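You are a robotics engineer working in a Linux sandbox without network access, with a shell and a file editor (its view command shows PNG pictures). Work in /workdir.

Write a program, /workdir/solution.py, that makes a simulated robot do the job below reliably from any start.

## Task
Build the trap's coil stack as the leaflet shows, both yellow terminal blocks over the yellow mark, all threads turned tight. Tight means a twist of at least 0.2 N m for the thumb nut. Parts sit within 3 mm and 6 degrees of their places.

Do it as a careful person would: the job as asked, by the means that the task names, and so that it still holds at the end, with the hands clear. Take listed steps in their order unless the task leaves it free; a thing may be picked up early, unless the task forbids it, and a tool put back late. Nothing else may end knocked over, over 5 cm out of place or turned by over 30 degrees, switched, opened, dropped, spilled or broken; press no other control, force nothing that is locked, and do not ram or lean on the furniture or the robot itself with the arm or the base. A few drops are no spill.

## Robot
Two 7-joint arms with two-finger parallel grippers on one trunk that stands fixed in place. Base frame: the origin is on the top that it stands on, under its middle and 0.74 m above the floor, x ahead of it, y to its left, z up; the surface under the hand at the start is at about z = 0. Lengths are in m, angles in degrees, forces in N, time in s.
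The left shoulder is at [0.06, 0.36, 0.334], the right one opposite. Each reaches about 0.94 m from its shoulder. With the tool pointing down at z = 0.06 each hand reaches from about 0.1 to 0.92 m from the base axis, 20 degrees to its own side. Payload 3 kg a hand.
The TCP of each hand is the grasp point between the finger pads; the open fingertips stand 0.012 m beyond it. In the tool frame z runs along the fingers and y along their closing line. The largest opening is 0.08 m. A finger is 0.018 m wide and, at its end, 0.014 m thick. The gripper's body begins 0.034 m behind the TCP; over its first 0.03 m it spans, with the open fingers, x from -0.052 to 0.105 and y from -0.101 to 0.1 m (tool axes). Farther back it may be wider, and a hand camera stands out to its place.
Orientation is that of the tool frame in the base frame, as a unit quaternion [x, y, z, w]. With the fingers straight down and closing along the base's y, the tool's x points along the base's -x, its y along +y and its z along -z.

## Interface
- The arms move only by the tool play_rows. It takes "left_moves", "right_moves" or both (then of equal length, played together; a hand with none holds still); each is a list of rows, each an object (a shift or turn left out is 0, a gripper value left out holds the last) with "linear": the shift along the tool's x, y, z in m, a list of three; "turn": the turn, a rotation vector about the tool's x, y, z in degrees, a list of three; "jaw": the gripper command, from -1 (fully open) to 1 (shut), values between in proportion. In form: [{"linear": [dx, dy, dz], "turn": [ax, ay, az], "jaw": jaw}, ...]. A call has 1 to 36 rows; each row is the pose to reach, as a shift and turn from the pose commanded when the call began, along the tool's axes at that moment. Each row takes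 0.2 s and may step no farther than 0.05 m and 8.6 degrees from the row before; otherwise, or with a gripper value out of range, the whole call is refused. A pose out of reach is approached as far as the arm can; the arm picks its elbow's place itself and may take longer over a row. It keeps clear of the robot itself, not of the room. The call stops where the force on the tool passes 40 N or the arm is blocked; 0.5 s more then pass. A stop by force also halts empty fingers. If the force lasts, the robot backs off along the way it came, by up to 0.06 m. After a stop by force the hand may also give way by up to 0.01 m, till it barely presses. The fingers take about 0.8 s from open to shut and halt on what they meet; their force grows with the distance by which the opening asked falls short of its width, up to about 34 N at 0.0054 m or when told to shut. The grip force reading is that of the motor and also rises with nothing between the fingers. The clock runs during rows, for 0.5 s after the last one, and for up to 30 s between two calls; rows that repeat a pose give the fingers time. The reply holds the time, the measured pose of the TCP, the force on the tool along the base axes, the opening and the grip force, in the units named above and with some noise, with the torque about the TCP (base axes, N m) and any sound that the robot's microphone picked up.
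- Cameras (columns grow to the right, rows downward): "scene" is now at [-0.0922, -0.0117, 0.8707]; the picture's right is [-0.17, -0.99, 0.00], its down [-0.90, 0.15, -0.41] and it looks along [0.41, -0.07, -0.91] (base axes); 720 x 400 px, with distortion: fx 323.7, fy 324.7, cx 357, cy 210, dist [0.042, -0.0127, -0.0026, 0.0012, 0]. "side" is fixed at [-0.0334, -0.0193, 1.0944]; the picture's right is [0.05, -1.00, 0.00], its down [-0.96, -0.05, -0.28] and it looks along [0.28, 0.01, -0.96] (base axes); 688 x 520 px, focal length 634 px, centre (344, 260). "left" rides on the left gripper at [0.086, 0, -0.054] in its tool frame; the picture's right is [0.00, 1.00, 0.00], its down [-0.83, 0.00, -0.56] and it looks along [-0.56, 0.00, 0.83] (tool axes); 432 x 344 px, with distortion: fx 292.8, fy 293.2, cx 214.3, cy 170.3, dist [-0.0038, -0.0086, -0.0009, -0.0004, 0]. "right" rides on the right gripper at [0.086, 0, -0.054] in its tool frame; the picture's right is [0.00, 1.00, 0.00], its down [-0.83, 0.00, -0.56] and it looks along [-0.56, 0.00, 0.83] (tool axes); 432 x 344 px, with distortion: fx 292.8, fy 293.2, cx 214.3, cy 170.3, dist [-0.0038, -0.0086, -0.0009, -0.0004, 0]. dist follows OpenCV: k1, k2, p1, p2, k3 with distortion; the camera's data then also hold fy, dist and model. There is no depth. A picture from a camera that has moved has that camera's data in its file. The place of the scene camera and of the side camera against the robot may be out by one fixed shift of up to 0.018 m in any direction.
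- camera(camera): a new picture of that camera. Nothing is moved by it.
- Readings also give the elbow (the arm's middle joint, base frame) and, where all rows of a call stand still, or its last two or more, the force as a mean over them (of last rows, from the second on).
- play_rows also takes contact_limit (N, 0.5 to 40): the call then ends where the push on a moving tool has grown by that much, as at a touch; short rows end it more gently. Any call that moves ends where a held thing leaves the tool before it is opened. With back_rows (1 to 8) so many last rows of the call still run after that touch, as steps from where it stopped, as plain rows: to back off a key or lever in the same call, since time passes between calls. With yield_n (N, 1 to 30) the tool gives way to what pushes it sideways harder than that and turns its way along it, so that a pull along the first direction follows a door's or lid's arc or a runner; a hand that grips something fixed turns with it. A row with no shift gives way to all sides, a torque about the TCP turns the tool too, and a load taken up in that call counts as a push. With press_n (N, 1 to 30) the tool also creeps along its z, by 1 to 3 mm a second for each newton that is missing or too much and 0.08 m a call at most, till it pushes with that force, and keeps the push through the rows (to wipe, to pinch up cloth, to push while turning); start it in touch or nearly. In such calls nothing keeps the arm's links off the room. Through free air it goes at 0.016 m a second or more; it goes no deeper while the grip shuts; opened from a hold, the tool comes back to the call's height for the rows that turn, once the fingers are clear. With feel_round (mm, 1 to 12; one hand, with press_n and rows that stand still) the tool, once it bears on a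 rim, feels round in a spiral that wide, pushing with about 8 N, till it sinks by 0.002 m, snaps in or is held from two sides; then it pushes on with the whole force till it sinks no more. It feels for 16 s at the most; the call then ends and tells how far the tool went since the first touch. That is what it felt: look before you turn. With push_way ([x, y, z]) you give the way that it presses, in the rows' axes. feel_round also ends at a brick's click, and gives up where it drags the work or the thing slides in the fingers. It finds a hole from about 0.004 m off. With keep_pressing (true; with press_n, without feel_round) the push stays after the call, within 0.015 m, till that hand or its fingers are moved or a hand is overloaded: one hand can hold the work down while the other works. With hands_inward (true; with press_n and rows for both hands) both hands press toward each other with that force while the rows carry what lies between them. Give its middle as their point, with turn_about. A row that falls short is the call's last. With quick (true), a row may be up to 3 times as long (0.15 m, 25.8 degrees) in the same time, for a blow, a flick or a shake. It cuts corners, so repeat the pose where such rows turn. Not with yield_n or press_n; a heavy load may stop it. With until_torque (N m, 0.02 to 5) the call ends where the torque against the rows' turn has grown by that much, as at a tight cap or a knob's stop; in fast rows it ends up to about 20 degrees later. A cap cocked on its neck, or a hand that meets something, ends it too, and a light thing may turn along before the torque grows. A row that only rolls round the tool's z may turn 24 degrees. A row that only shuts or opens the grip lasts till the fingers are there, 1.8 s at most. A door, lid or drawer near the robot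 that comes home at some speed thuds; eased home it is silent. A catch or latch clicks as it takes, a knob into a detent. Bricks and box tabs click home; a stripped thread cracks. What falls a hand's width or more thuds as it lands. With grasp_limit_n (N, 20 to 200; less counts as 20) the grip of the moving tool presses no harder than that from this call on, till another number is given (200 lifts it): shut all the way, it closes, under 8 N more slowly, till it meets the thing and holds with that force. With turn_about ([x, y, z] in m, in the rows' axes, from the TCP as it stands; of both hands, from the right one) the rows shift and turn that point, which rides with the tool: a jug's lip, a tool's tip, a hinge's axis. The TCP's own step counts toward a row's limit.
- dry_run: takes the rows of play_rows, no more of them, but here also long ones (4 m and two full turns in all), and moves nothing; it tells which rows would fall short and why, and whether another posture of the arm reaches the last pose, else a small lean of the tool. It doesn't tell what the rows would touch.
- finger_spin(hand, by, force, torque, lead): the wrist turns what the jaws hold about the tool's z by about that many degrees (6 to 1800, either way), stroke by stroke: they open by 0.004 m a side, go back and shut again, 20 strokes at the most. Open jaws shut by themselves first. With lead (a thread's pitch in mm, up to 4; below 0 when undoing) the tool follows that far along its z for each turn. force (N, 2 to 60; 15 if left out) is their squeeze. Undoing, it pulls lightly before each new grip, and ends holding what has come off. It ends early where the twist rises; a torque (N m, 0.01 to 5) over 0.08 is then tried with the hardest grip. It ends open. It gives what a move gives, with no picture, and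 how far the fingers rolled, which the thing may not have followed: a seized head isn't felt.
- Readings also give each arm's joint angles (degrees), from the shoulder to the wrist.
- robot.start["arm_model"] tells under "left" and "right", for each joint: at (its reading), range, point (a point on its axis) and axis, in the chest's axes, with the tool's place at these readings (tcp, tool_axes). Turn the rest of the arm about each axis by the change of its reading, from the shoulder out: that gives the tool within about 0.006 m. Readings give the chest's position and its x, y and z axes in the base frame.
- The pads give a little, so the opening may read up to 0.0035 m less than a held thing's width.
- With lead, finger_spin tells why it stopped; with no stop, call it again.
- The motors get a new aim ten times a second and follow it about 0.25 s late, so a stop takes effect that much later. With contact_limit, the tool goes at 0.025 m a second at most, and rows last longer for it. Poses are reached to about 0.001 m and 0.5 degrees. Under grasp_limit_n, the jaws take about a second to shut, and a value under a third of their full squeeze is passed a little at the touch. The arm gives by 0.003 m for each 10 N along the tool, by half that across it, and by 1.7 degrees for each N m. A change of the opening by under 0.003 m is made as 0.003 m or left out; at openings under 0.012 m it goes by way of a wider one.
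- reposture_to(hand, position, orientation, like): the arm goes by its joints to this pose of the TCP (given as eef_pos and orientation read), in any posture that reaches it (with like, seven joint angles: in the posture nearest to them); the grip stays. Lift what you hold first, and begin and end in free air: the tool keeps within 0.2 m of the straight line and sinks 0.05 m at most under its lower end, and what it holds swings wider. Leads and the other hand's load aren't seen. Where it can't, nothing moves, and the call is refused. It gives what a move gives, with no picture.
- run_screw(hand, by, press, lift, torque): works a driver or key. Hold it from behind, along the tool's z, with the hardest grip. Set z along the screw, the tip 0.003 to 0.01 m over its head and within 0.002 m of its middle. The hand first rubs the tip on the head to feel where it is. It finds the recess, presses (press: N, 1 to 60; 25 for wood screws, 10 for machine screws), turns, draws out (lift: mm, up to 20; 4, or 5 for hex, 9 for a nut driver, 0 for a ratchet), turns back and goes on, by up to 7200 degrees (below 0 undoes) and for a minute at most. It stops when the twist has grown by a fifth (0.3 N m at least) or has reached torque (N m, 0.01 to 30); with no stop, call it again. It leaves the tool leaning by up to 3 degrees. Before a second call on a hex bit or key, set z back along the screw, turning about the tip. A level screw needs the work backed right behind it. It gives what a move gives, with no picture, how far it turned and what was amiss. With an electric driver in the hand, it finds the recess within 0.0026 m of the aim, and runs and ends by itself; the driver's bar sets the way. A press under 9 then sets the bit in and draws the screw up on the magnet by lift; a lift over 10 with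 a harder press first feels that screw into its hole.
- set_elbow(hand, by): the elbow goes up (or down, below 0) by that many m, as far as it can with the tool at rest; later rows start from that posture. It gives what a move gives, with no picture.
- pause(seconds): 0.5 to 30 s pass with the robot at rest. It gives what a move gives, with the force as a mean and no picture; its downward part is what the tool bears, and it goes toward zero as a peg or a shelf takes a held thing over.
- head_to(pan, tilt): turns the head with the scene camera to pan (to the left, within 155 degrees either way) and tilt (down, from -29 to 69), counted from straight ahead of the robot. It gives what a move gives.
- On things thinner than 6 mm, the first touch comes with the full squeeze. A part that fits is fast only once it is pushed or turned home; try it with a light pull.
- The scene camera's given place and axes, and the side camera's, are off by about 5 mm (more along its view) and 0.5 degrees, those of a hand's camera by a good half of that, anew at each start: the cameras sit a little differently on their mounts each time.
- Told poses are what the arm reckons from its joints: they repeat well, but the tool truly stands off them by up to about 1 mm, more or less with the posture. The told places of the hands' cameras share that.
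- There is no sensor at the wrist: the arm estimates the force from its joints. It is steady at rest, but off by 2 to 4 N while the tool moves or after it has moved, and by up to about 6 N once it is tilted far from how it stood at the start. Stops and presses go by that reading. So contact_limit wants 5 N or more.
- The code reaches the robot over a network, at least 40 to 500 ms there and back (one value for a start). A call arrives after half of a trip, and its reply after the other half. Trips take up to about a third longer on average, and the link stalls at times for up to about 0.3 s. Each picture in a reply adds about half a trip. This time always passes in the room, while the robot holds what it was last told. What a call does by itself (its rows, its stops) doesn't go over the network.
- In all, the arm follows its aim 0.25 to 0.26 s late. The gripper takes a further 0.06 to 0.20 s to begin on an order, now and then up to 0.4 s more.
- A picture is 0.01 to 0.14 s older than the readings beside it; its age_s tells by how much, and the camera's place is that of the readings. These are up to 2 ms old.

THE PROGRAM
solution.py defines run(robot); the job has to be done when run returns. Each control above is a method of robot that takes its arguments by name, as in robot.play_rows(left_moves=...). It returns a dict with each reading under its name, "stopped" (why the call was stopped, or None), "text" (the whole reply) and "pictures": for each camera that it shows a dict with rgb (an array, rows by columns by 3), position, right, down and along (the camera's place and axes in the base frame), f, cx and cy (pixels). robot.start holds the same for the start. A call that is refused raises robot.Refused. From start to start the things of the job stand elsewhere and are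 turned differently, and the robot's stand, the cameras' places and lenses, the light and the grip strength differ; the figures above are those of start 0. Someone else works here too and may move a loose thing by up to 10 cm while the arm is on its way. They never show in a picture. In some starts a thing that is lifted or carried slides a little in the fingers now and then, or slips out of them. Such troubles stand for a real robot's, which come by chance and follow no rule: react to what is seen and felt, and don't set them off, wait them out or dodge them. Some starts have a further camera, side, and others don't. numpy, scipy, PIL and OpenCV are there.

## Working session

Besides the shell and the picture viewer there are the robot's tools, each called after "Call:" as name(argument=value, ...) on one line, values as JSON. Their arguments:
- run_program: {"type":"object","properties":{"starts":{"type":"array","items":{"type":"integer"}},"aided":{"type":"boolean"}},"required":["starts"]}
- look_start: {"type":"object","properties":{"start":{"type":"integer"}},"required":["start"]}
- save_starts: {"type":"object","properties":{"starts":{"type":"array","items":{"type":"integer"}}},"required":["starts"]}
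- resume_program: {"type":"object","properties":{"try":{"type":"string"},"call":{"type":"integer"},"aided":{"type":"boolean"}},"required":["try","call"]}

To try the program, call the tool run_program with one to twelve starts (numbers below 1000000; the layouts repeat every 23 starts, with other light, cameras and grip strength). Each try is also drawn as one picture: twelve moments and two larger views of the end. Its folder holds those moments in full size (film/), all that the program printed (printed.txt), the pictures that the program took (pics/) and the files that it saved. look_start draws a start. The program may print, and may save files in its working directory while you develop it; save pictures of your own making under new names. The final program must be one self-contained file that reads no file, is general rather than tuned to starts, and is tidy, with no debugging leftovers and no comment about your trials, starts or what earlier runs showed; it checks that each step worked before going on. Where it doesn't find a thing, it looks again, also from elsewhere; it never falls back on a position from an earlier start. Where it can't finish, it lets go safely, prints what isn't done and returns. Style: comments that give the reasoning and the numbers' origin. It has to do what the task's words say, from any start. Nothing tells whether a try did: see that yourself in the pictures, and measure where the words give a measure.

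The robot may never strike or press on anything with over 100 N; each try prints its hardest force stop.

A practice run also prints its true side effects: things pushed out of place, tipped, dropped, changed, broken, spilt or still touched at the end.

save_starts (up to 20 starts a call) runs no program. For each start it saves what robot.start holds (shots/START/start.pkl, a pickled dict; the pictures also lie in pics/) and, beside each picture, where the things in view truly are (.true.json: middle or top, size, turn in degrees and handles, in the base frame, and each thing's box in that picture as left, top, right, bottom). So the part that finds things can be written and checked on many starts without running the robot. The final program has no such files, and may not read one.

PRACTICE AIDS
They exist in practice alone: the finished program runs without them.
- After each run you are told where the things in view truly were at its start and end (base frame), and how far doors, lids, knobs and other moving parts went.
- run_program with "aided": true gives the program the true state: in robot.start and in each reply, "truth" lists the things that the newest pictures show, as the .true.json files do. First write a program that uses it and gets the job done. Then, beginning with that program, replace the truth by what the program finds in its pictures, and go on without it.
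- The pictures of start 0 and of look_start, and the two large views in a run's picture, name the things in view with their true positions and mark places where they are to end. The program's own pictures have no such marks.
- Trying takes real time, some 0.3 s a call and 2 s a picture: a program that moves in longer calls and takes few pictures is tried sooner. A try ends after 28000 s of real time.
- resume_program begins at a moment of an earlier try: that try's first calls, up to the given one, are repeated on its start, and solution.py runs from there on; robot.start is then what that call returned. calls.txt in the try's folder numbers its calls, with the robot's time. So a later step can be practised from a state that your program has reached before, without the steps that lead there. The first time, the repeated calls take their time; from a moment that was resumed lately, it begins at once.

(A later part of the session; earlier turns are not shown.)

View /workdir/pics/m.png

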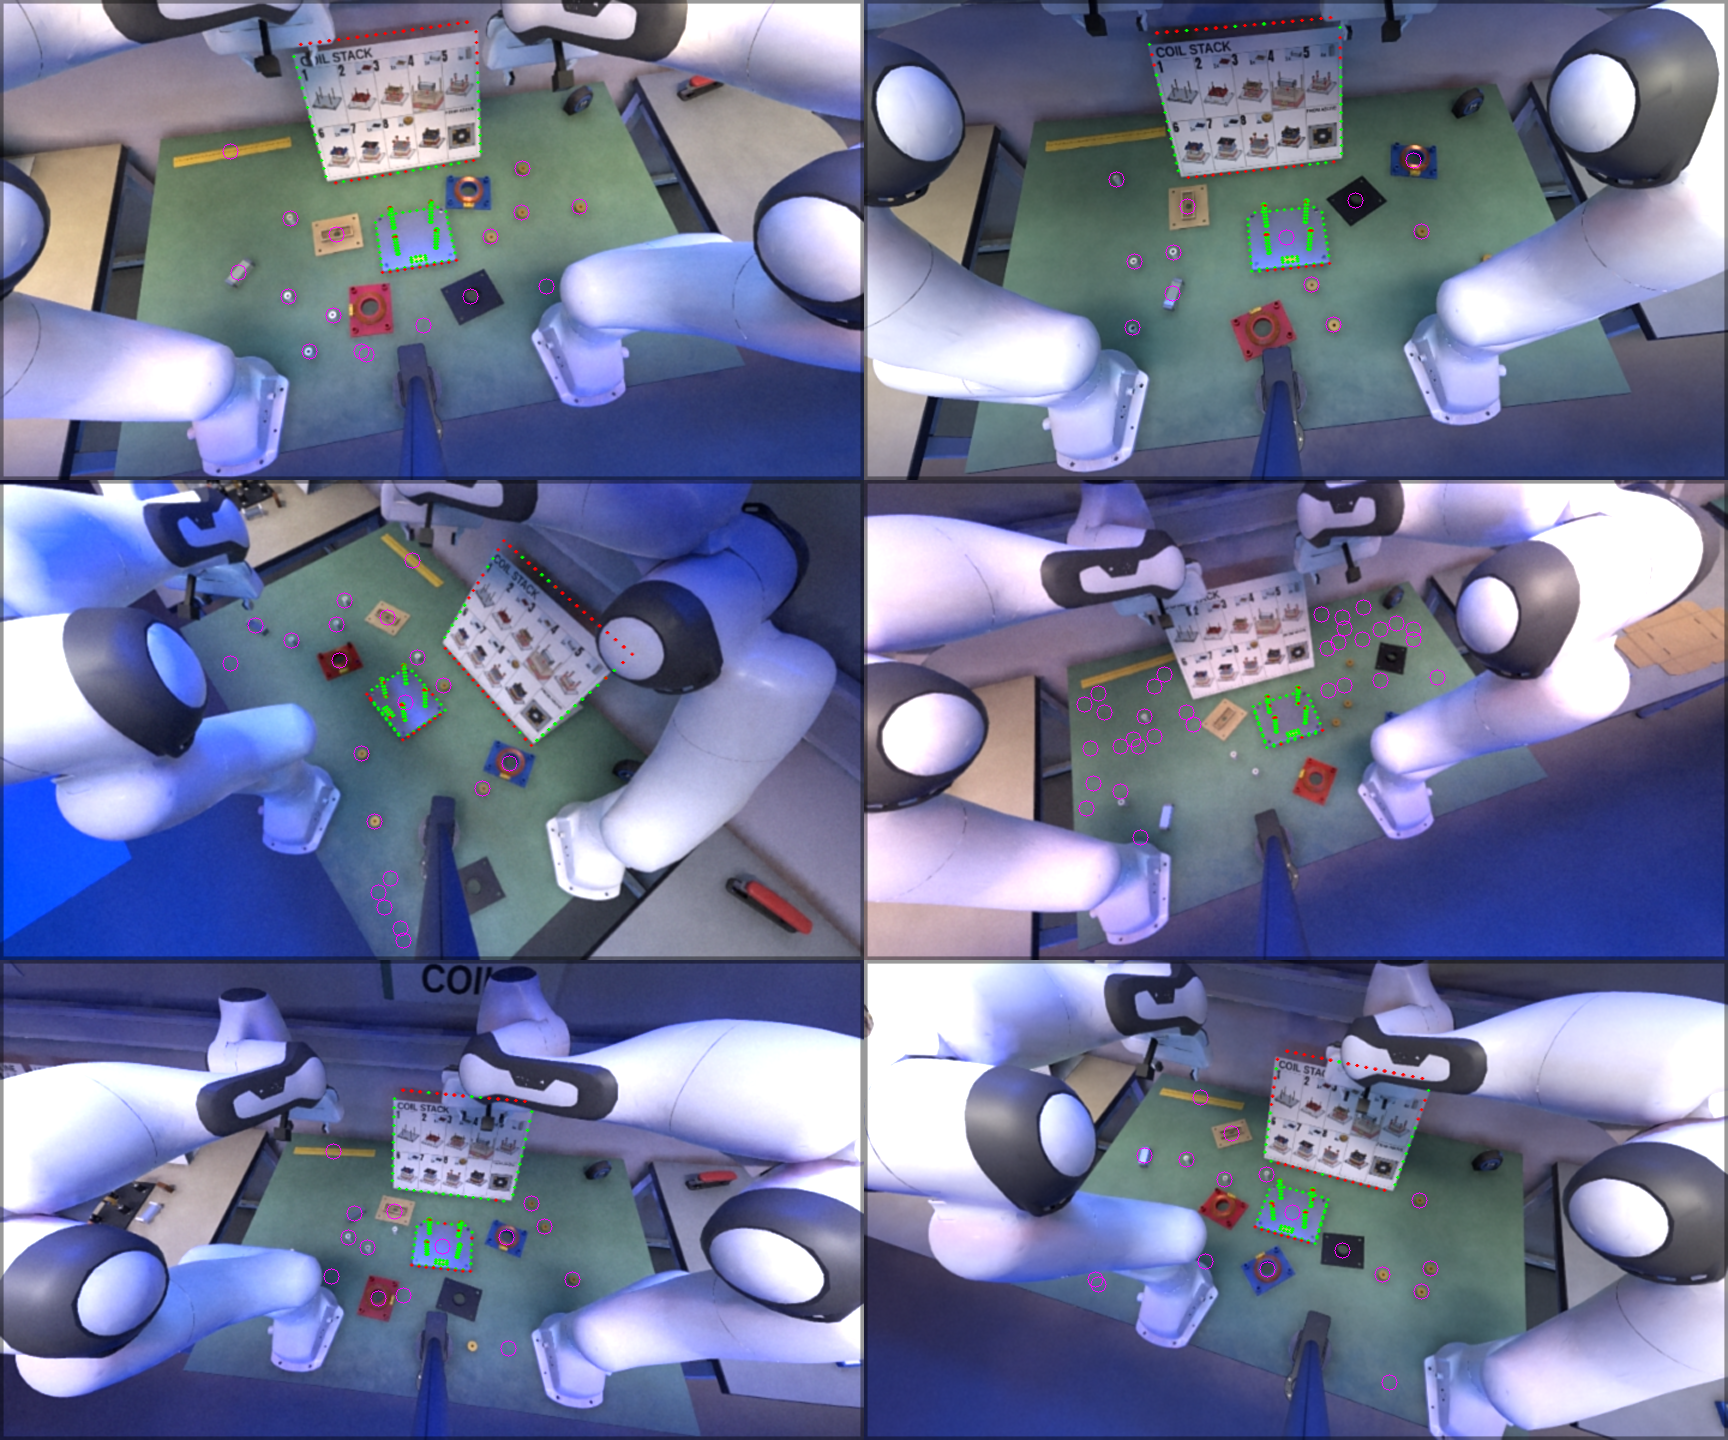

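```bash
cd /workdir; ls; ls src dev runs; wc -l src/*; cat src/00_head.py src/10_parts.py
```

```text
dev
pics
runs
shots
solution.py
src
start0
dev:
base0.py
bases.pkl
cal.py
dims.py
e1.py
e2.py
e3.py
e4.py
e5.py
e5base.py
e6.py
kin0.py
lib.py
mont.py
t_col.py
t_dims.py
t_reach.py
t_scene.py
truth.py
util.py
vis0.py

runs:
004_start0
005_start0
006_start0
007_start0
008_start0
009_start0

src:
00_head.py
10_parts.py
20_vision.py
30_kin.py
   87 src/00_head.py
  164 src/10_parts.py
  265 src/20_vision.py
  232 src/30_kin.py
  748 total
"""Builds the trap's coil stack on its four rods."""
import itertools
import math

import cv2
import numpy as np
from scipy.optimize import least_squares
from scipy.spatial.transform import Rotation

MM = 0.001


class Trouble(Exception):
    """A step did not work; the text says what was seen or felt."""


# ---------------------------------------------------------------- poses (4 x 4 matrices)

inv = np.linalg.inv


def frame(axes, origin=(0, 0, 0)):
    pose = np.eye(4)
    pose[:3, :3], pose[:3, 3] = axes, origin
    return pose


def spin(axis, radians):
    """Rotation matrices about x, y or z, for one angle or an array of them."""
    k = "xyz".index(axis)
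    i, j = (k + 1) % 3, (k + 2) % 3
    out = np.zeros(np.shape(radians) + (3, 3))
    out[..., i, i] = out[..., j, j] = np.cos(radians)
    out[..., j, i] = np.sin(radians)
    out[..., i, j] = -out[..., j, i]
    out[..., k, k] = 1
    return out


def shift(x=0.0, y=0.0, z=0.0):
    return frame(np.eye(3), (x, y, z))


def turn(axis, degrees):
    return frame(spin(axis, math.radians(degrees)))


def level(x, y, z, yaw):
    return shift(x, y, z) @ turn("z", yaw)


def nudge(six):
    """The pose for a shift (m) and a rotation vector (radians)."""
    return frame(cv2.Rodrigues(np.array(six[3:], float))[0], six[:3])


def offset(start, end):
    """The inverse of nudge: from start to end, in start's axes."""
    step = inv(start) @ end
    return np.r_[step[:3, 3], Rotation.from_matrix(step[:3, :3]).as_rotvec()]


def apply(pose, points):
    return points @ pose[:3, :3].T + pose[:3, 3]


def heading(pose):
    return math.degrees(math.atan2(pose[1, 0] - pose[0, 1], pose[0, 0] + pose[1, 1]))


def slant(pose):
    """Degrees between a pose's z axis and the upright."""
    return math.degrees(math.acos(min(1.0, max(-1.0, pose[2, 2]))))


def apart(a, b):
    """Level distance between two poses."""
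    return math.hypot(*(a[:2, 3] - b[:2, 3]))


def wrap(degrees, period=360):
    return (degrees + period / 2) % period - period / 2


# Fingers down, closing along y, the hand's camera looking along x.
DOWN = turn("y", 180)


# ---------------------------------------------------------------- the parts
# Sizes are in mm and were measured from close pictures of the parts. Each part's frame lies in
# the middle of its underside, with x along its length; terminal blocks and the mark are at -y.

class Solid:
    """An upright box (size: length and width) or cylinder (size: radius), with holes in it."""

    def __init__(self, x, y, size, low, high, holes=()):
        self.round = np.isscalar(size)
        self.middle = np.array([x, y, (low + high) / 2]) * MM
        self.half = np.array([*([size, size] if self.round else np.divide(size, 2)), (high - low) / 2]) * MM
        self.holes = holes

    def edges(self, eye, spacing):
        """Points along the edges that an eye may see, and the edges' directions there."""
        def line(a, b):
            length = np.linalg.norm(b - a)
            share = np.linspace(0, 1, 3 + int(length / spacing))[1:-1, None]
            return self.middle + a + share * (b - a), np.tile((b - a) / length, (len(share), 1))

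        up = np.array([0, 0, self.half[2]])
        if self.round:
            radius = self.half[0]
            angle = np.linspace(0, 2 * np.pi, 10 + int(6 * radius / spacing), endpoint=False)
            ring = spin("z", angle)
            pieces = [(self.middle + ring[:, :, 0] * radius + end, ring[:, :, 1]) for end in (up, -up)]
            dx, dy = (eye - self.middle)[:2]
            grazing = math.acos(radius / max(math.hypot(dx, dy), radius))
            posts = spin("z", math.atan2(dy, dx) + np.array([grazing, -grazing]))[:, :, 0] * radius
        else:
            posts = np.array([(1, 1, 0), (-1, 1, 0), (-1, -1, 0), (1, -1, 0)]) * self.half
            pieces = [line(posts[k - 1] + end, posts[k] + end) for k in range(4) for end in (up, -up)]
        return pieces + [line(post - up, post + up) for post in posts]

    def crossing(self, points, ways):
        """How far along each ray it enters and leaves this solid."""
        points = points - self.middle
        ways = np.where(np.abs(ways) < 1e-9, 1e-9, ways)
        enter = (-np.sign(ways) * self.half - points) / ways
        leave = (np.sign(ways) * self.half - points) / ways
        if self.round:
            a, b = (ways[:, :2] ** 2).sum(1), (points * ways)[:, :2].sum(1)
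            root = np.sqrt(np.maximum(b * b - a * ((points[:, :2] ** 2).sum(1) - self.half[0] ** 2), 0))
            enter[:, :2], leave[:, :2] = ((-b - root) / a)[:, None], ((-b + root) / a)[:, None]
        return enter.max(1), leave.min(1)

    def hides(self, points, eye):
        ways = eye - points
        ways /= np.linalg.norm(ways, axis=1)[:, None]
        enter, leave = self.crossing(points, ways)
        enter = np.maximum(enter, 0)
        hidden = leave - enter > 0.3 * MM
        for hole in self.holes:
            first, last = hole.crossing(points, ways)
            hidden &= (first > enter + 0.1 * MM) | (last < leave - 0.1 * MM)
        return hidden

    def corners(self):
        return self.middle + np.array(list(itertools.product((-1, 1), repeat=3))) * self.half


def outline(solids, eye, spacing):
    """The points on the edges of these solids that the eye does see, and their directions."""
    pieces = [piece for solid in solids for each in (solid, *solid.holes) for piece in each.edges(eye, spacing)]
    points, ways = (np.vstack(part) for part in zip(*pieces))
    seen = ~np.any([solid.hides(points, eye) for solid in solids], axis=0)
    return points[seen], ways[seen]


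RODS = [(47, 36), (-47, 36), (-47, -36), (47, -36)]
BASE_TOP, ROD_TOP = 14, 108


def tube(x, y, outer, inner, low, high):
    return Solid(x, y, outer, low, high, [Solid(x, y, inner, low, high)])


def plate(hole, middle_hole):
    holes = [Solid(x, y, hole, 0, 5) for x, y in RODS] + [Solid(0, 0, middle_hole, 0, 5)]
    return Solid(0, 0, (118, 96), 0, 5, holes)


def rods(low):
    """The rods from this height up to where their tips begin to taper."""
    return [Solid(x, y, 2.9, low, ROD_TOP - 3.5) for x, y in RODS]


class Kind:
    """One kind of part.

    solids: its shape; the first of them gives the outline by which it is searched for.
    tint: its colour against the mat round it, as (log R/G, log B/G, log G), and the spread of that.
    period: the turn (degrees) after which it looks the same; 0 for a round part.
    grip: the hand's turns against the part, the width that the jaws read on it (mm), and the
        height on the part (mm) down to which the fingertips go.
    yellow: where its terminal block or mark is."""

    def __init__(self, name, solids, tint, spread, period, grip=((), 0, 0), count=1, yellow=None):
        self.name, self.solids, self.period, self.count, self.yellow = name, solids, period, count, yellow
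        self.tint, self.spread = np.array(tint), np.array(spread)
        self.hand_turns, self.width, self.tips = grip[0], grip[1] * MM, grip[2] * MM
        self.opening = min(self.width + 15 * MM, 0.08)
        self.half = np.abs(np.vstack([solid.corners() for solid in solids])).max(0) * [1, 1, 0.5]
        self.radius = math.hypot(*self.half[:2]) if period else self.half[0]
        first = solids[0]
        # The ways in which it may rest: the pose, the outline's half sizes and the outline's height.
        self.rests = [(np.eye(4), first.half[:1 if first.round else 2], first.middle[2] + first.half[2])]


ANY_TURN = range(0, 360, 15)
# The base plate's rim is bevelled, so its outline lies 2 mm under its top.
BASE_PLATE = [Solid(0, 0, (180, 150), 0, BASE_TOP - 2), Solid(0, -59, (34, 12), BASE_TOP, BASE_TOP + 0.1)]
BASE = Kind("base", BASE_PLATE + rods(BASE_TOP), (0.15, 0.35, 0.3), (0.15, 0.45, 0.9), 360,
            yellow=(0, -59, BASE_TOP))
# A coil is taken across its winding, between the bosses and clear of the terminal block.
COIL = [plate(4.1, 21), tube(0, 0, 37.5, 21, 5, 20), tube(0, 0, 36.2, 21, 20, 22), tube(0, 0, 25.5, 21, 22, 22.1),
        Solid(0, -43.3, (26, 8.4), 5, 16.5), *(tube(x, y, 6.9, 4.1, 5, 22) for x, y in RODS)]
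COIL_GRIP = ((90, 270, 78, 102, 258, 282), 74, 6.5)
RED = Kind("red coil", COIL, (1.1, 0.0, -0.7), (0.45, 0.5, 0.7), 360, COIL_GRIP, yellow=(0, -44, 16))
BLUE = Kind("blue coil", COIL, (-0.25, 0.75, -0.5), (0.25, 0.3, 0.6), 360, COIL_GRIP, yellow=(0, -44, 16))
CRADLE = Kind("cell cradle", [plate(3.5, 7.8), Solid(0, 0, (79.4, 31.5), 5, 16, [Solid(0, 0, (72, 24.5), 5, 16)])],
              (0.37, -0.1, 0.1), (0.12, 0.17, 0.5), 180, ((0, 180), 31, 6.5))
CLAMP = Kind("clamp plate", [plate(3.7, 16), tube(0, 0, 20.3, 16, 5, 19.5)],
             (0.18, 0.3, -0.9), (0.15, 0.35, 0.55), 180, (ANY_TURN, 40, 6.5))
# The cell is held above the 11 mm that go into the pocket.
CELL = Kind("glass cell", [Solid(0, 0, (70, 22), 0, 22)], (0.13, 0.3, 0.2), (0.1, 0.25, 0.5), 180,
            ((0, 180), 21.5, 12.5))
# A sleeve is held by its top, since the rod comes through it toward the palm.
SLEEVE = Kind("spacer sleeve", [tube(0, 0, 8, 3.3, 0, 27.4)], (0.22, 0.13, 0.45), (0.1, 0.15, 0.45), 0,
              (ANY_TURN, 15, 18.5), count=4)
SLEEVE.rests.append((shift(-0.014, 0, 0.008) @ turn("y", 90), np.array([0.014, 0.008]), 0.008))
NUT = Kind("thumb nut", [tube(0, 0, 12.5, 3.1, 5, 15), tube(0, 0, 7.7, 3.1, 0, 5)],
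           (0.45, -0.65, 0.0), (0.18, 0.35, 0.5), 0, (ANY_TURN, 25, 4), count=4)
KINDS = [RED, BLUE, CRADLE, CLAMP, CELL, NUT, SLEEVE]  # the large ones first

# The leaflet's steps 2 to 8: each part and its place on the base.
STEPS = ([(RED, shift(z=0.014)), (CRADLE, shift(z=0.036)), (CELL, shift(z=0.041))]
         + [(SLEEVE, shift(x * MM, y * MM, 0.041)) for x, y in RODS]
         + [(BLUE, shift(z=0.069)), (CLAMP, shift(z=0.091))]
         + [(NUT, shift(x * MM, y * MM, 0.096)) for x, y in RODS[::2] + RODS[1::2]])  # crosswise

# The leaflet itself: a board that leans back by 35 degrees from its lower edge.
LEAFLET = [Solid(0, 161, (420, 322), -1, 0)]
LEAFLET_LEAN = turn("x", 55)


class Thing:
    """A part and where it is."""

    def __init__(self, kind, pose):
        self.kind, self.pose = kind, pose

    def middle(self):
        return self.pose @ shift(z=self.kind.half[2])

    def lying(self):
        return slant(self.pose) > 45

    def footing(self):
        """The level pose on the table under it."""
        along = self.pose[:, 2 if self.lying() else 0]
        return level(*self.middle()[:2, 3], 0, math.degrees(math.atan2(along[1], along[0])))
```

```bash
cd /workdir; cat src/20_vision.py
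```

```text
# ---------------------------------------------------------------- seeing

def sample(image, pixels):
    """The image's values at these pixel places (any leading shape)."""
    flat = pixels.astype(np.float32).reshape(len(pixels), -1, 2)
    values = cv2.remap(image, flat, None, cv2.INTER_LINEAR, borderMode=cv2.BORDER_REPLICATE)
    return values.reshape(pixels.shape[:-1] + image.shape[2:])


def blur(image, sigma):
    return cv2.GaussianBlur(image, (0, 0), sigma)


def edge_field(image, faint):
    """Each pixel's edge as a vector of twice its direction, near 1 long wherever it is not faint.

    So an edge counts the same whatever its contrast and whichever side is the brighter."""
    dx, dy = (cv2.Sobel(image, cv2.CV_32F, *order, scale=1 / 8) for order in ((1, 0), (0, 1)))
    field = np.dstack([(dx * dx - dy * dy).sum(2), 2 * (dx * dy).sum(2)])
    return field / ((dx * dx + dy * dy).sum(2) + faint ** 2)[..., None]


class View:
    """A picture and its camera. mount is the error in the camera's told place, once known."""

    def __init__(self, picture, mount=np.eye(4)):
        self.image = blur(picture["rgb"].astype(np.float32), 0.6)
        self.size = np.array(self.image.shape[1::-1])
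        self.focal = np.array([picture["f"], picture.get("fy", picture["f"])])
        self.centre = np.array([picture["cx"], picture["cy"]])
        self.lens = np.array(picture.get("dist", np.zeros(5)), float)
        axes = np.stack([picture[name] for name in ("right", "down", "along")], 1)
        self.told = frame(Rotation.from_matrix(axes).as_matrix(), picture["position"])
        self.pose = self.told @ mount
        self.open = np.zeros(self.image.shape[:2], np.float32)  # 1 where nothing known is in the way
        self.open[3:-3, 3:-3] = 1
        self.logs = np.log(self.image + 4)
        self.colour = self.logs @ np.array([[1, 0, 0], [-1, -1, 1], [0, 1, 0]], np.float32)

    def pixels(self, points):
        """Where points given in the camera's own frame show (OpenCV's lens model)."""
        x, y = np.moveaxis(np.clip(points[..., :2] / np.maximum(points[..., 2:], 1e-3), -2, 2), -1, 0)
        k1, k2, p1, p2, k3 = self.lens
        r2 = np.minimum(x * x + y * y, 3)
        k = 1 + r2 * (k1 + r2 * (k2 + r2 * k3))
        return np.stack([x * k + 2 * p1 * x * y + p2 * (r2 + 2 * x * x),
                         y * k + 2 * p2 * x * y + p1 * (r2 + 2 * y * y)], -1) * self.focal + self.centre

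    def project(self, points):
        return self.pixels(apply(inv(self.pose), points))

    def on_plane(self, pixels, height):
        """Where these pixels meet a level plane."""
        matrix = np.array([[self.focal[0], 0, self.centre[0]], [0, self.focal[1], self.centre[1]], [0, 0, 1]])
        rays = cv2.undistortPoints(np.array(pixels, float).reshape(-1, 1, 2), matrix, self.lens)[:, 0]
        rays = np.c_[rays, np.ones(len(rays))] @ self.pose[:3, :3].T
        return self.pose[:3, 3] + rays * (height - self.pose[2, 3]) / np.minimum(rays[:, 2:], -1e-3)

    def shows(self, points):
        return sample(self.open, self.project(points)) > 0.99

    def cover(self, points):
        """Leaves out what lies behind the convex thing with these corners."""
        hull = cv2.convexHull(self.project(points).round().astype(np.int32))
        cv2.fillConvexPoly(self.open, hull, 0)
        cv2.polylines(self.open, [hull], True, 0, 5)

    def mat(self):
        """1 on the green mat. It keeps less red than green under any of the room's lamps."""
        red, blue, _ = np.moveaxis(blur(self.colour, 1.0), 2, 0)
        return ((red < -0.13) & (red > -0.65) & (blue < 0.45) & (red + 0.35 * blue < -0.14)).astype(np.float32)

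    def against_mat(self):
        """Each pixel's colour less that of the mat round it, which takes out the light's colour."""
        weight = cv2.erode(self.mat() * self.open, np.ones((5, 5)))[..., None]
        small = cv2.resize(np.dstack([self.colour * weight, weight]), None, fx=1 / 8, fy=1 / 8,
                           interpolation=cv2.INTER_AREA)
        small = blur(small, 2) + 0.02 * blur(small, 8) + 1e-4 * small.mean((0, 1))
        return self.colour - cv2.resize(small[..., :3] / (small[..., 3:] + 1e-12), tuple(self.size))

    def edges_near(self, pose, solids, window):
        """For points on a shape's edges, the picture's strongest edge within a window (pixels).

        Gives the points, where their edges are, the normals there, and which have an edge at all.
        The pose is that of the shape in the camera's frame."""
        eye = inv(pose)[:3, 3]
        points, ways = outline(solids, eye, 7 * np.linalg.norm(eye) / self.focal[0])
        at = self.pixels(apply(pose, points))
        along = self.pixels(apply(pose, points + ways * 1e-4)) - at
        length = np.linalg.norm(along, axis=1)
        usable = (sample(self.open, at) > 0.99) & (length > 0.3 * np.median(length))  # not seen end-on
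        if not usable.any():
            return points[usable], at[usable], at[usable], usable[usable]
        points, at, along = points[usable], at[usable], (along / (length[:, None] + 1e-12))[usable]
        normal = along[:, ::-1] * [1, -1]
        steps = np.arange(-window - 1, window + 1.01, 0.25)
        lines = at[:, None] + steps[:, None] * normal[:, None]
        profile = sum(sample(self.image, lines + k * along[:, None]) for k in (-1, 0, 1)) / 3
        slope, steps = np.linalg.norm(profile[:, 4:] - profile[:, :-4], axis=2), steps[2:-2]
        peak = (slope[:, 1:-1] >= slope[:, 2:]) & (slope[:, 1:-1] >= slope[:, :-2])
        merit = peak * slope[:, 1:-1] * np.exp(-(steps[1:-1] / window) ** 2)
        rows, best = np.arange(len(points)), merit.argmax(1) + 1
        before, top, after = (slope[rows, best + k] for k in (-1, 0, 1))
        place = steps[best] + 0.125 * (before - after) / np.minimum(before - 2 * top + after, -1e-6)
        clear = peak.any(1) & (top > 1.5 + 0.03 * profile.mean((1, 2)))  # above the picture's grain
        return points, at + place[:, None] * normal, normal, clear


def fit(views, solids, placing, spread, window=6.0):
    """Finds the numbers for which a shape's edges lie best on the edges in the pictures.

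    placing(numbers, view) is the shape's pose in that camera's frame; the numbers are expected
    to be 0, give or take spread. Gives them, the share of edge points that found an edge within
    a pixel, and how many points that is of."""
    spread = np.array(spread, float)
    numbers = np.zeros(len(spread))
    for width in np.geomspace(max(window, 2), 1.5, 6):
        matches = [view.edges_near(placing(numbers, view), solids, width) for view in views]
        clear = np.concatenate([match[3] for match in matches])
        if clear.sum() < 8:
            return numbers, 0.0, len(clear)

        def misses(trial):
            return np.concatenate([((view.pixels(apply(placing(trial, view), points)) - at) * normal).sum(1)
                                   for view, (points, at, normal, _) in zip(views, matches)])[clear]

        miss = misses(numbers)
        slopes = np.stack([(misses(numbers + step) - miss) / 0.01 for step in np.diag(spread) * 0.01], 1)
        change = np.zeros(len(spread))
        for _ in range(5):  # least squares with Cauchy weights, so that stray edges count little
            weight = 1 / (1 + ((miss + slopes @ change) / (width / 3)) ** 2) / (width / 2) ** 2
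            change = -np.linalg.solve(slopes.T * weight @ slopes + np.eye(len(spread)),
                                      slopes.T * weight @ miss + numbers / spread)
        numbers = numbers + change * spread
    return numbers, (np.abs(misses(numbers)) < 1).sum() / len(clear), len(clear)


def spreads(x, y, z, about_x, about_y, about_z):
    """Spreads for fit, from mm and degrees."""
    return np.r_[np.array([x, y, z]) * MM, np.radians([about_x, about_y, about_z])] + 1e-6


def refine(view, solids, pose, spread, window=6.0, axes=None):
    """The pose near the given one that suits the picture, its share of edges found, and of how many.

    The spreads count in the frame axes, or else in the pose's own."""
    axes = pose if axes is None else axes
    before, after = inv(view.pose) @ axes, inv(axes) @ pose
    numbers, share, count = fit([view], solids, lambda six, _: before @ nudge(six) @ after, spread, window)
    return axes @ nudge(numbers) @ after, share, count


def search(view, kind, likeness, half, height, reach):
    """Level poses at which an outline (half sizes; one for a circle) of the kind's colour shows.

    The picture is redrawn from above on the outline's plane, and there the outline is tried at
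    every place and turn: edges along it, the kind's colour inside it and not round it."""
    cell = float(np.clip(max(half) / 24, 0.9 * MM, 3 * MM))
    border = view.on_plane(np.array(list(itertools.product((0, 0.5, 1), repeat=2))) * view.size, height)[:, :2]
    low, high = np.clip([border.min(0), border.max(0)], view.pose[:2, 3] - reach, view.pose[:2, 3] + reach)
    margin = int(1.15 * np.linalg.norm(half) / cell) + 6
    xs, ys = (np.arange(a - margin * cell, b + margin * cell, cell) for a, b in zip(low, high))
    pixels = view.project(np.dstack([*np.meshgrid(xs, ys), np.full((len(ys), len(xs)), height)]))
    shown = sample(view.open, pixels)
    tinted = sample(likeness, pixels) * shown
    # Only where there is some of the colour is the costly part done.
    some = cv2.blur(tinted, (int(1.6 * min(half) / cell),) * 2) > 0.15
    _, _, boxes, _ = cv2.connectedComponentsWithStats(cv2.dilate(some.astype(np.uint8), np.ones((5, 5))))
    grid = np.dstack(np.meshgrid(*[np.arange(-margin, margin + 1) * cell] * 2))
    yaws = np.arange(0, 180, math.degrees(2 * cell / max(half))) if len(half) == 2 else [0]
    stencils = [stencil(grid @ spin("z", math.radians(yaw))[:2, :2], half, cell, yaw) for yaw in yaws]
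    found = []
    for left, top, width, depth, _ in boxes[1:]:
        left, top = max(left - margin, 0), max(top - margin, 0)
        area = np.s_[top:top + depth + 2 * margin, left:left + width + 2 * margin]
        if min(shown[area].shape) <= 2 * margin:
            continue
        layers = np.dstack([edge_field(sample(view.logs, pixels[area]), 0.03) * shown[area][..., None], tinted[area]])
        scores = np.array([cv2.matchTemplate(layers, each, cv2.TM_CCORR) for each in stencils])
        best = scores.max(0)
        peaks = (best == cv2.dilate(best, np.ones((9, 9)))) & (best > 0.5)
        for row, column in np.argwhere(peaks):
            pose = level(xs[left + margin + column], ys[top + margin + row], 0, yaws[scores[:, row, column].argmax()])
            found.append((best[row, column], pose))
    return [pose for _, pose in sorted(found, key=lambda each: -each[0])[:kind.count + 2]]


def stencil(grid, half, cell, yaw):
    """Weights for edge_field and likeness that score about 2 on a perfect outline."""
    if len(half) == 1:
        outside, facing = np.linalg.norm(grid, axis=2) - half[0], np.arctan2(grid[..., 1], grid[..., 0])
    else:
        beyond = np.abs(grid) - half
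        outside, facing = beyond.max(2), beyond.argmax(2) * np.pi / 2 + math.radians(yaw)
    rim = np.exp(-(outside / (1.2 * cell)) ** 2)
    inside = (outside < 0) & (outside > -0.5 * min(half))
    around = (outside > 2 * cell) & (outside < 6 * cell)
    return np.dstack([np.cos(2 * facing) * rim / rim.sum(), np.sin(2 * facing) * rim / rim.sum(),
                      inside / inside.sum() - 0.7 * around / around.sum()]).astype(np.float32)


def sightings(view, kind, tints, reach):
    """The parts of a kind that the picture shows on the table, the likeliest first."""
    likeness = np.exp(-(((tints - kind.tint) / kind.spread) ** 2).sum(2) / 4).astype(np.float32)
    found = []
    for rest, half, height in kind.rests:
        for footing in search(view, kind, likeness, half, height, reach):
            if kind.yellow:  # the outline leaves two turns; the yellow patch tells them apart
                turns = [footing, footing @ turn("z", 180)]
                patch = (np.array(kind.yellow) + np.outer(range(-8, 9, 2), (1, 0, 0))) * MM
                spots = np.array([apply(each, patch) for each in turns])
                yellowness = np.median(-sample(tints, view.project(spots))[..., 1], 1)
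                yellowness[view.shows(spots).mean(1) < 0.7] = 0.25  # out of sight: between yes and no
                if abs(yellowness[0] - yellowness[1]) < 0.15:
                    continue
                footing = turns[yellowness.argmax()]
            scale = view.focal[0] / np.linalg.norm(view.pose[:3, 3] - footing[:3, 3])
            spread = spreads(4, 4, 0, 0, 0, 5 * (len(half) - 1))
            pose, share, count = refine(view, kind.solids, footing @ rest, spread, 0.003 * scale, footing)
            corners = apply(pose, np.vstack([solid.corners() for solid in kind.solids[:1]]))
            if share > 0.55 and view.shows(corners).mean() > 0.7:
                found.append((share, Thing(kind, pose)))
    return [thing for _, thing in sorted(found, key=lambda each: -each[0])]


def find_leaflet(view):
    """The level pose of the leaflet's lower edge, or None.

    Every place and turn before the robot is tried: the board's outline has to lie on edges,
    with mat in front of it and none on it."""
    field, mat = blur(edge_field(view.logs, 0.04), 2.5), blur(view.mat(), 2)
    points, ways = outline(LEAFLET, np.array([0, 0.16, 1]), 0.035)
    points, ahead = apply(LEAFLET_LEAN, points), apply(LEAFLET_LEAN, points + ways * 0.01)
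    across = np.linspace(-0.2, 0.2, 9)
    before = np.c_[across, np.full(9, -0.02), np.zeros(9)]
    board = apply(LEAFLET_LEAN, np.array([(x, y, 0) for x in across for y in (0.02, 0.1)]))
    places = np.array(list(itertools.product(np.arange(0.2, 0.75, 0.01), np.arange(-0.45, 0.45, 0.012), [0])))
    best = (-1, None)
    for yaw in range(-155, -24, 2):
        def seen(where, some):
            return view.project(where[:, None] + apply(turn("z", yaw), some))

        likely = places[sample(mat, seen(places, before)).mean(1) - sample(mat, seen(places, board)).mean(1) > 0.6]
        if len(likely):
            at = seen(likely, points)
            dx, dy = np.moveaxis(seen(likely, ahead) - at, 2, 0)
            facing = 2 * np.arctan2(dx, -dy)
            score = (sample(field, at) * np.dstack([np.cos(facing), np.sin(facing)])).sum(2).mean(1)
            best = max(best, (score.max(), level(*likely[score.argmax()], yaw)), key=lambda each: each[0])
    if best[1] is None:
        return None
    pose, share, _ = refine(view, LEAFLET, best[1] @ LEAFLET_LEAN, spreads(15, 15, 5, 1.5, 0.5, 3), 6, best[1])
    edge = pose @ inv(LEAFLET_LEAN)
    return level(*edge[:2, 3], 0, heading(edge)) if share > 0.45 else None


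def specks(view):
    """Places on the table where something small breaks the mat."""
    tints = view.against_mat()
    other = (view.mat() < 1) | (np.linalg.norm(tints * [2.5, 1.2, 0.6], axis=2) > 0.33)
    _, _, boxes, middles = cv2.connectedComponentsWithStats(other.astype(np.uint8))
    middles = middles[(boxes[:, 4] >= 6) & (boxes[:, 4] < 4000)]
    return view.on_plane(middles, 0.01) if len(middles) else np.zeros((0, 3))
```

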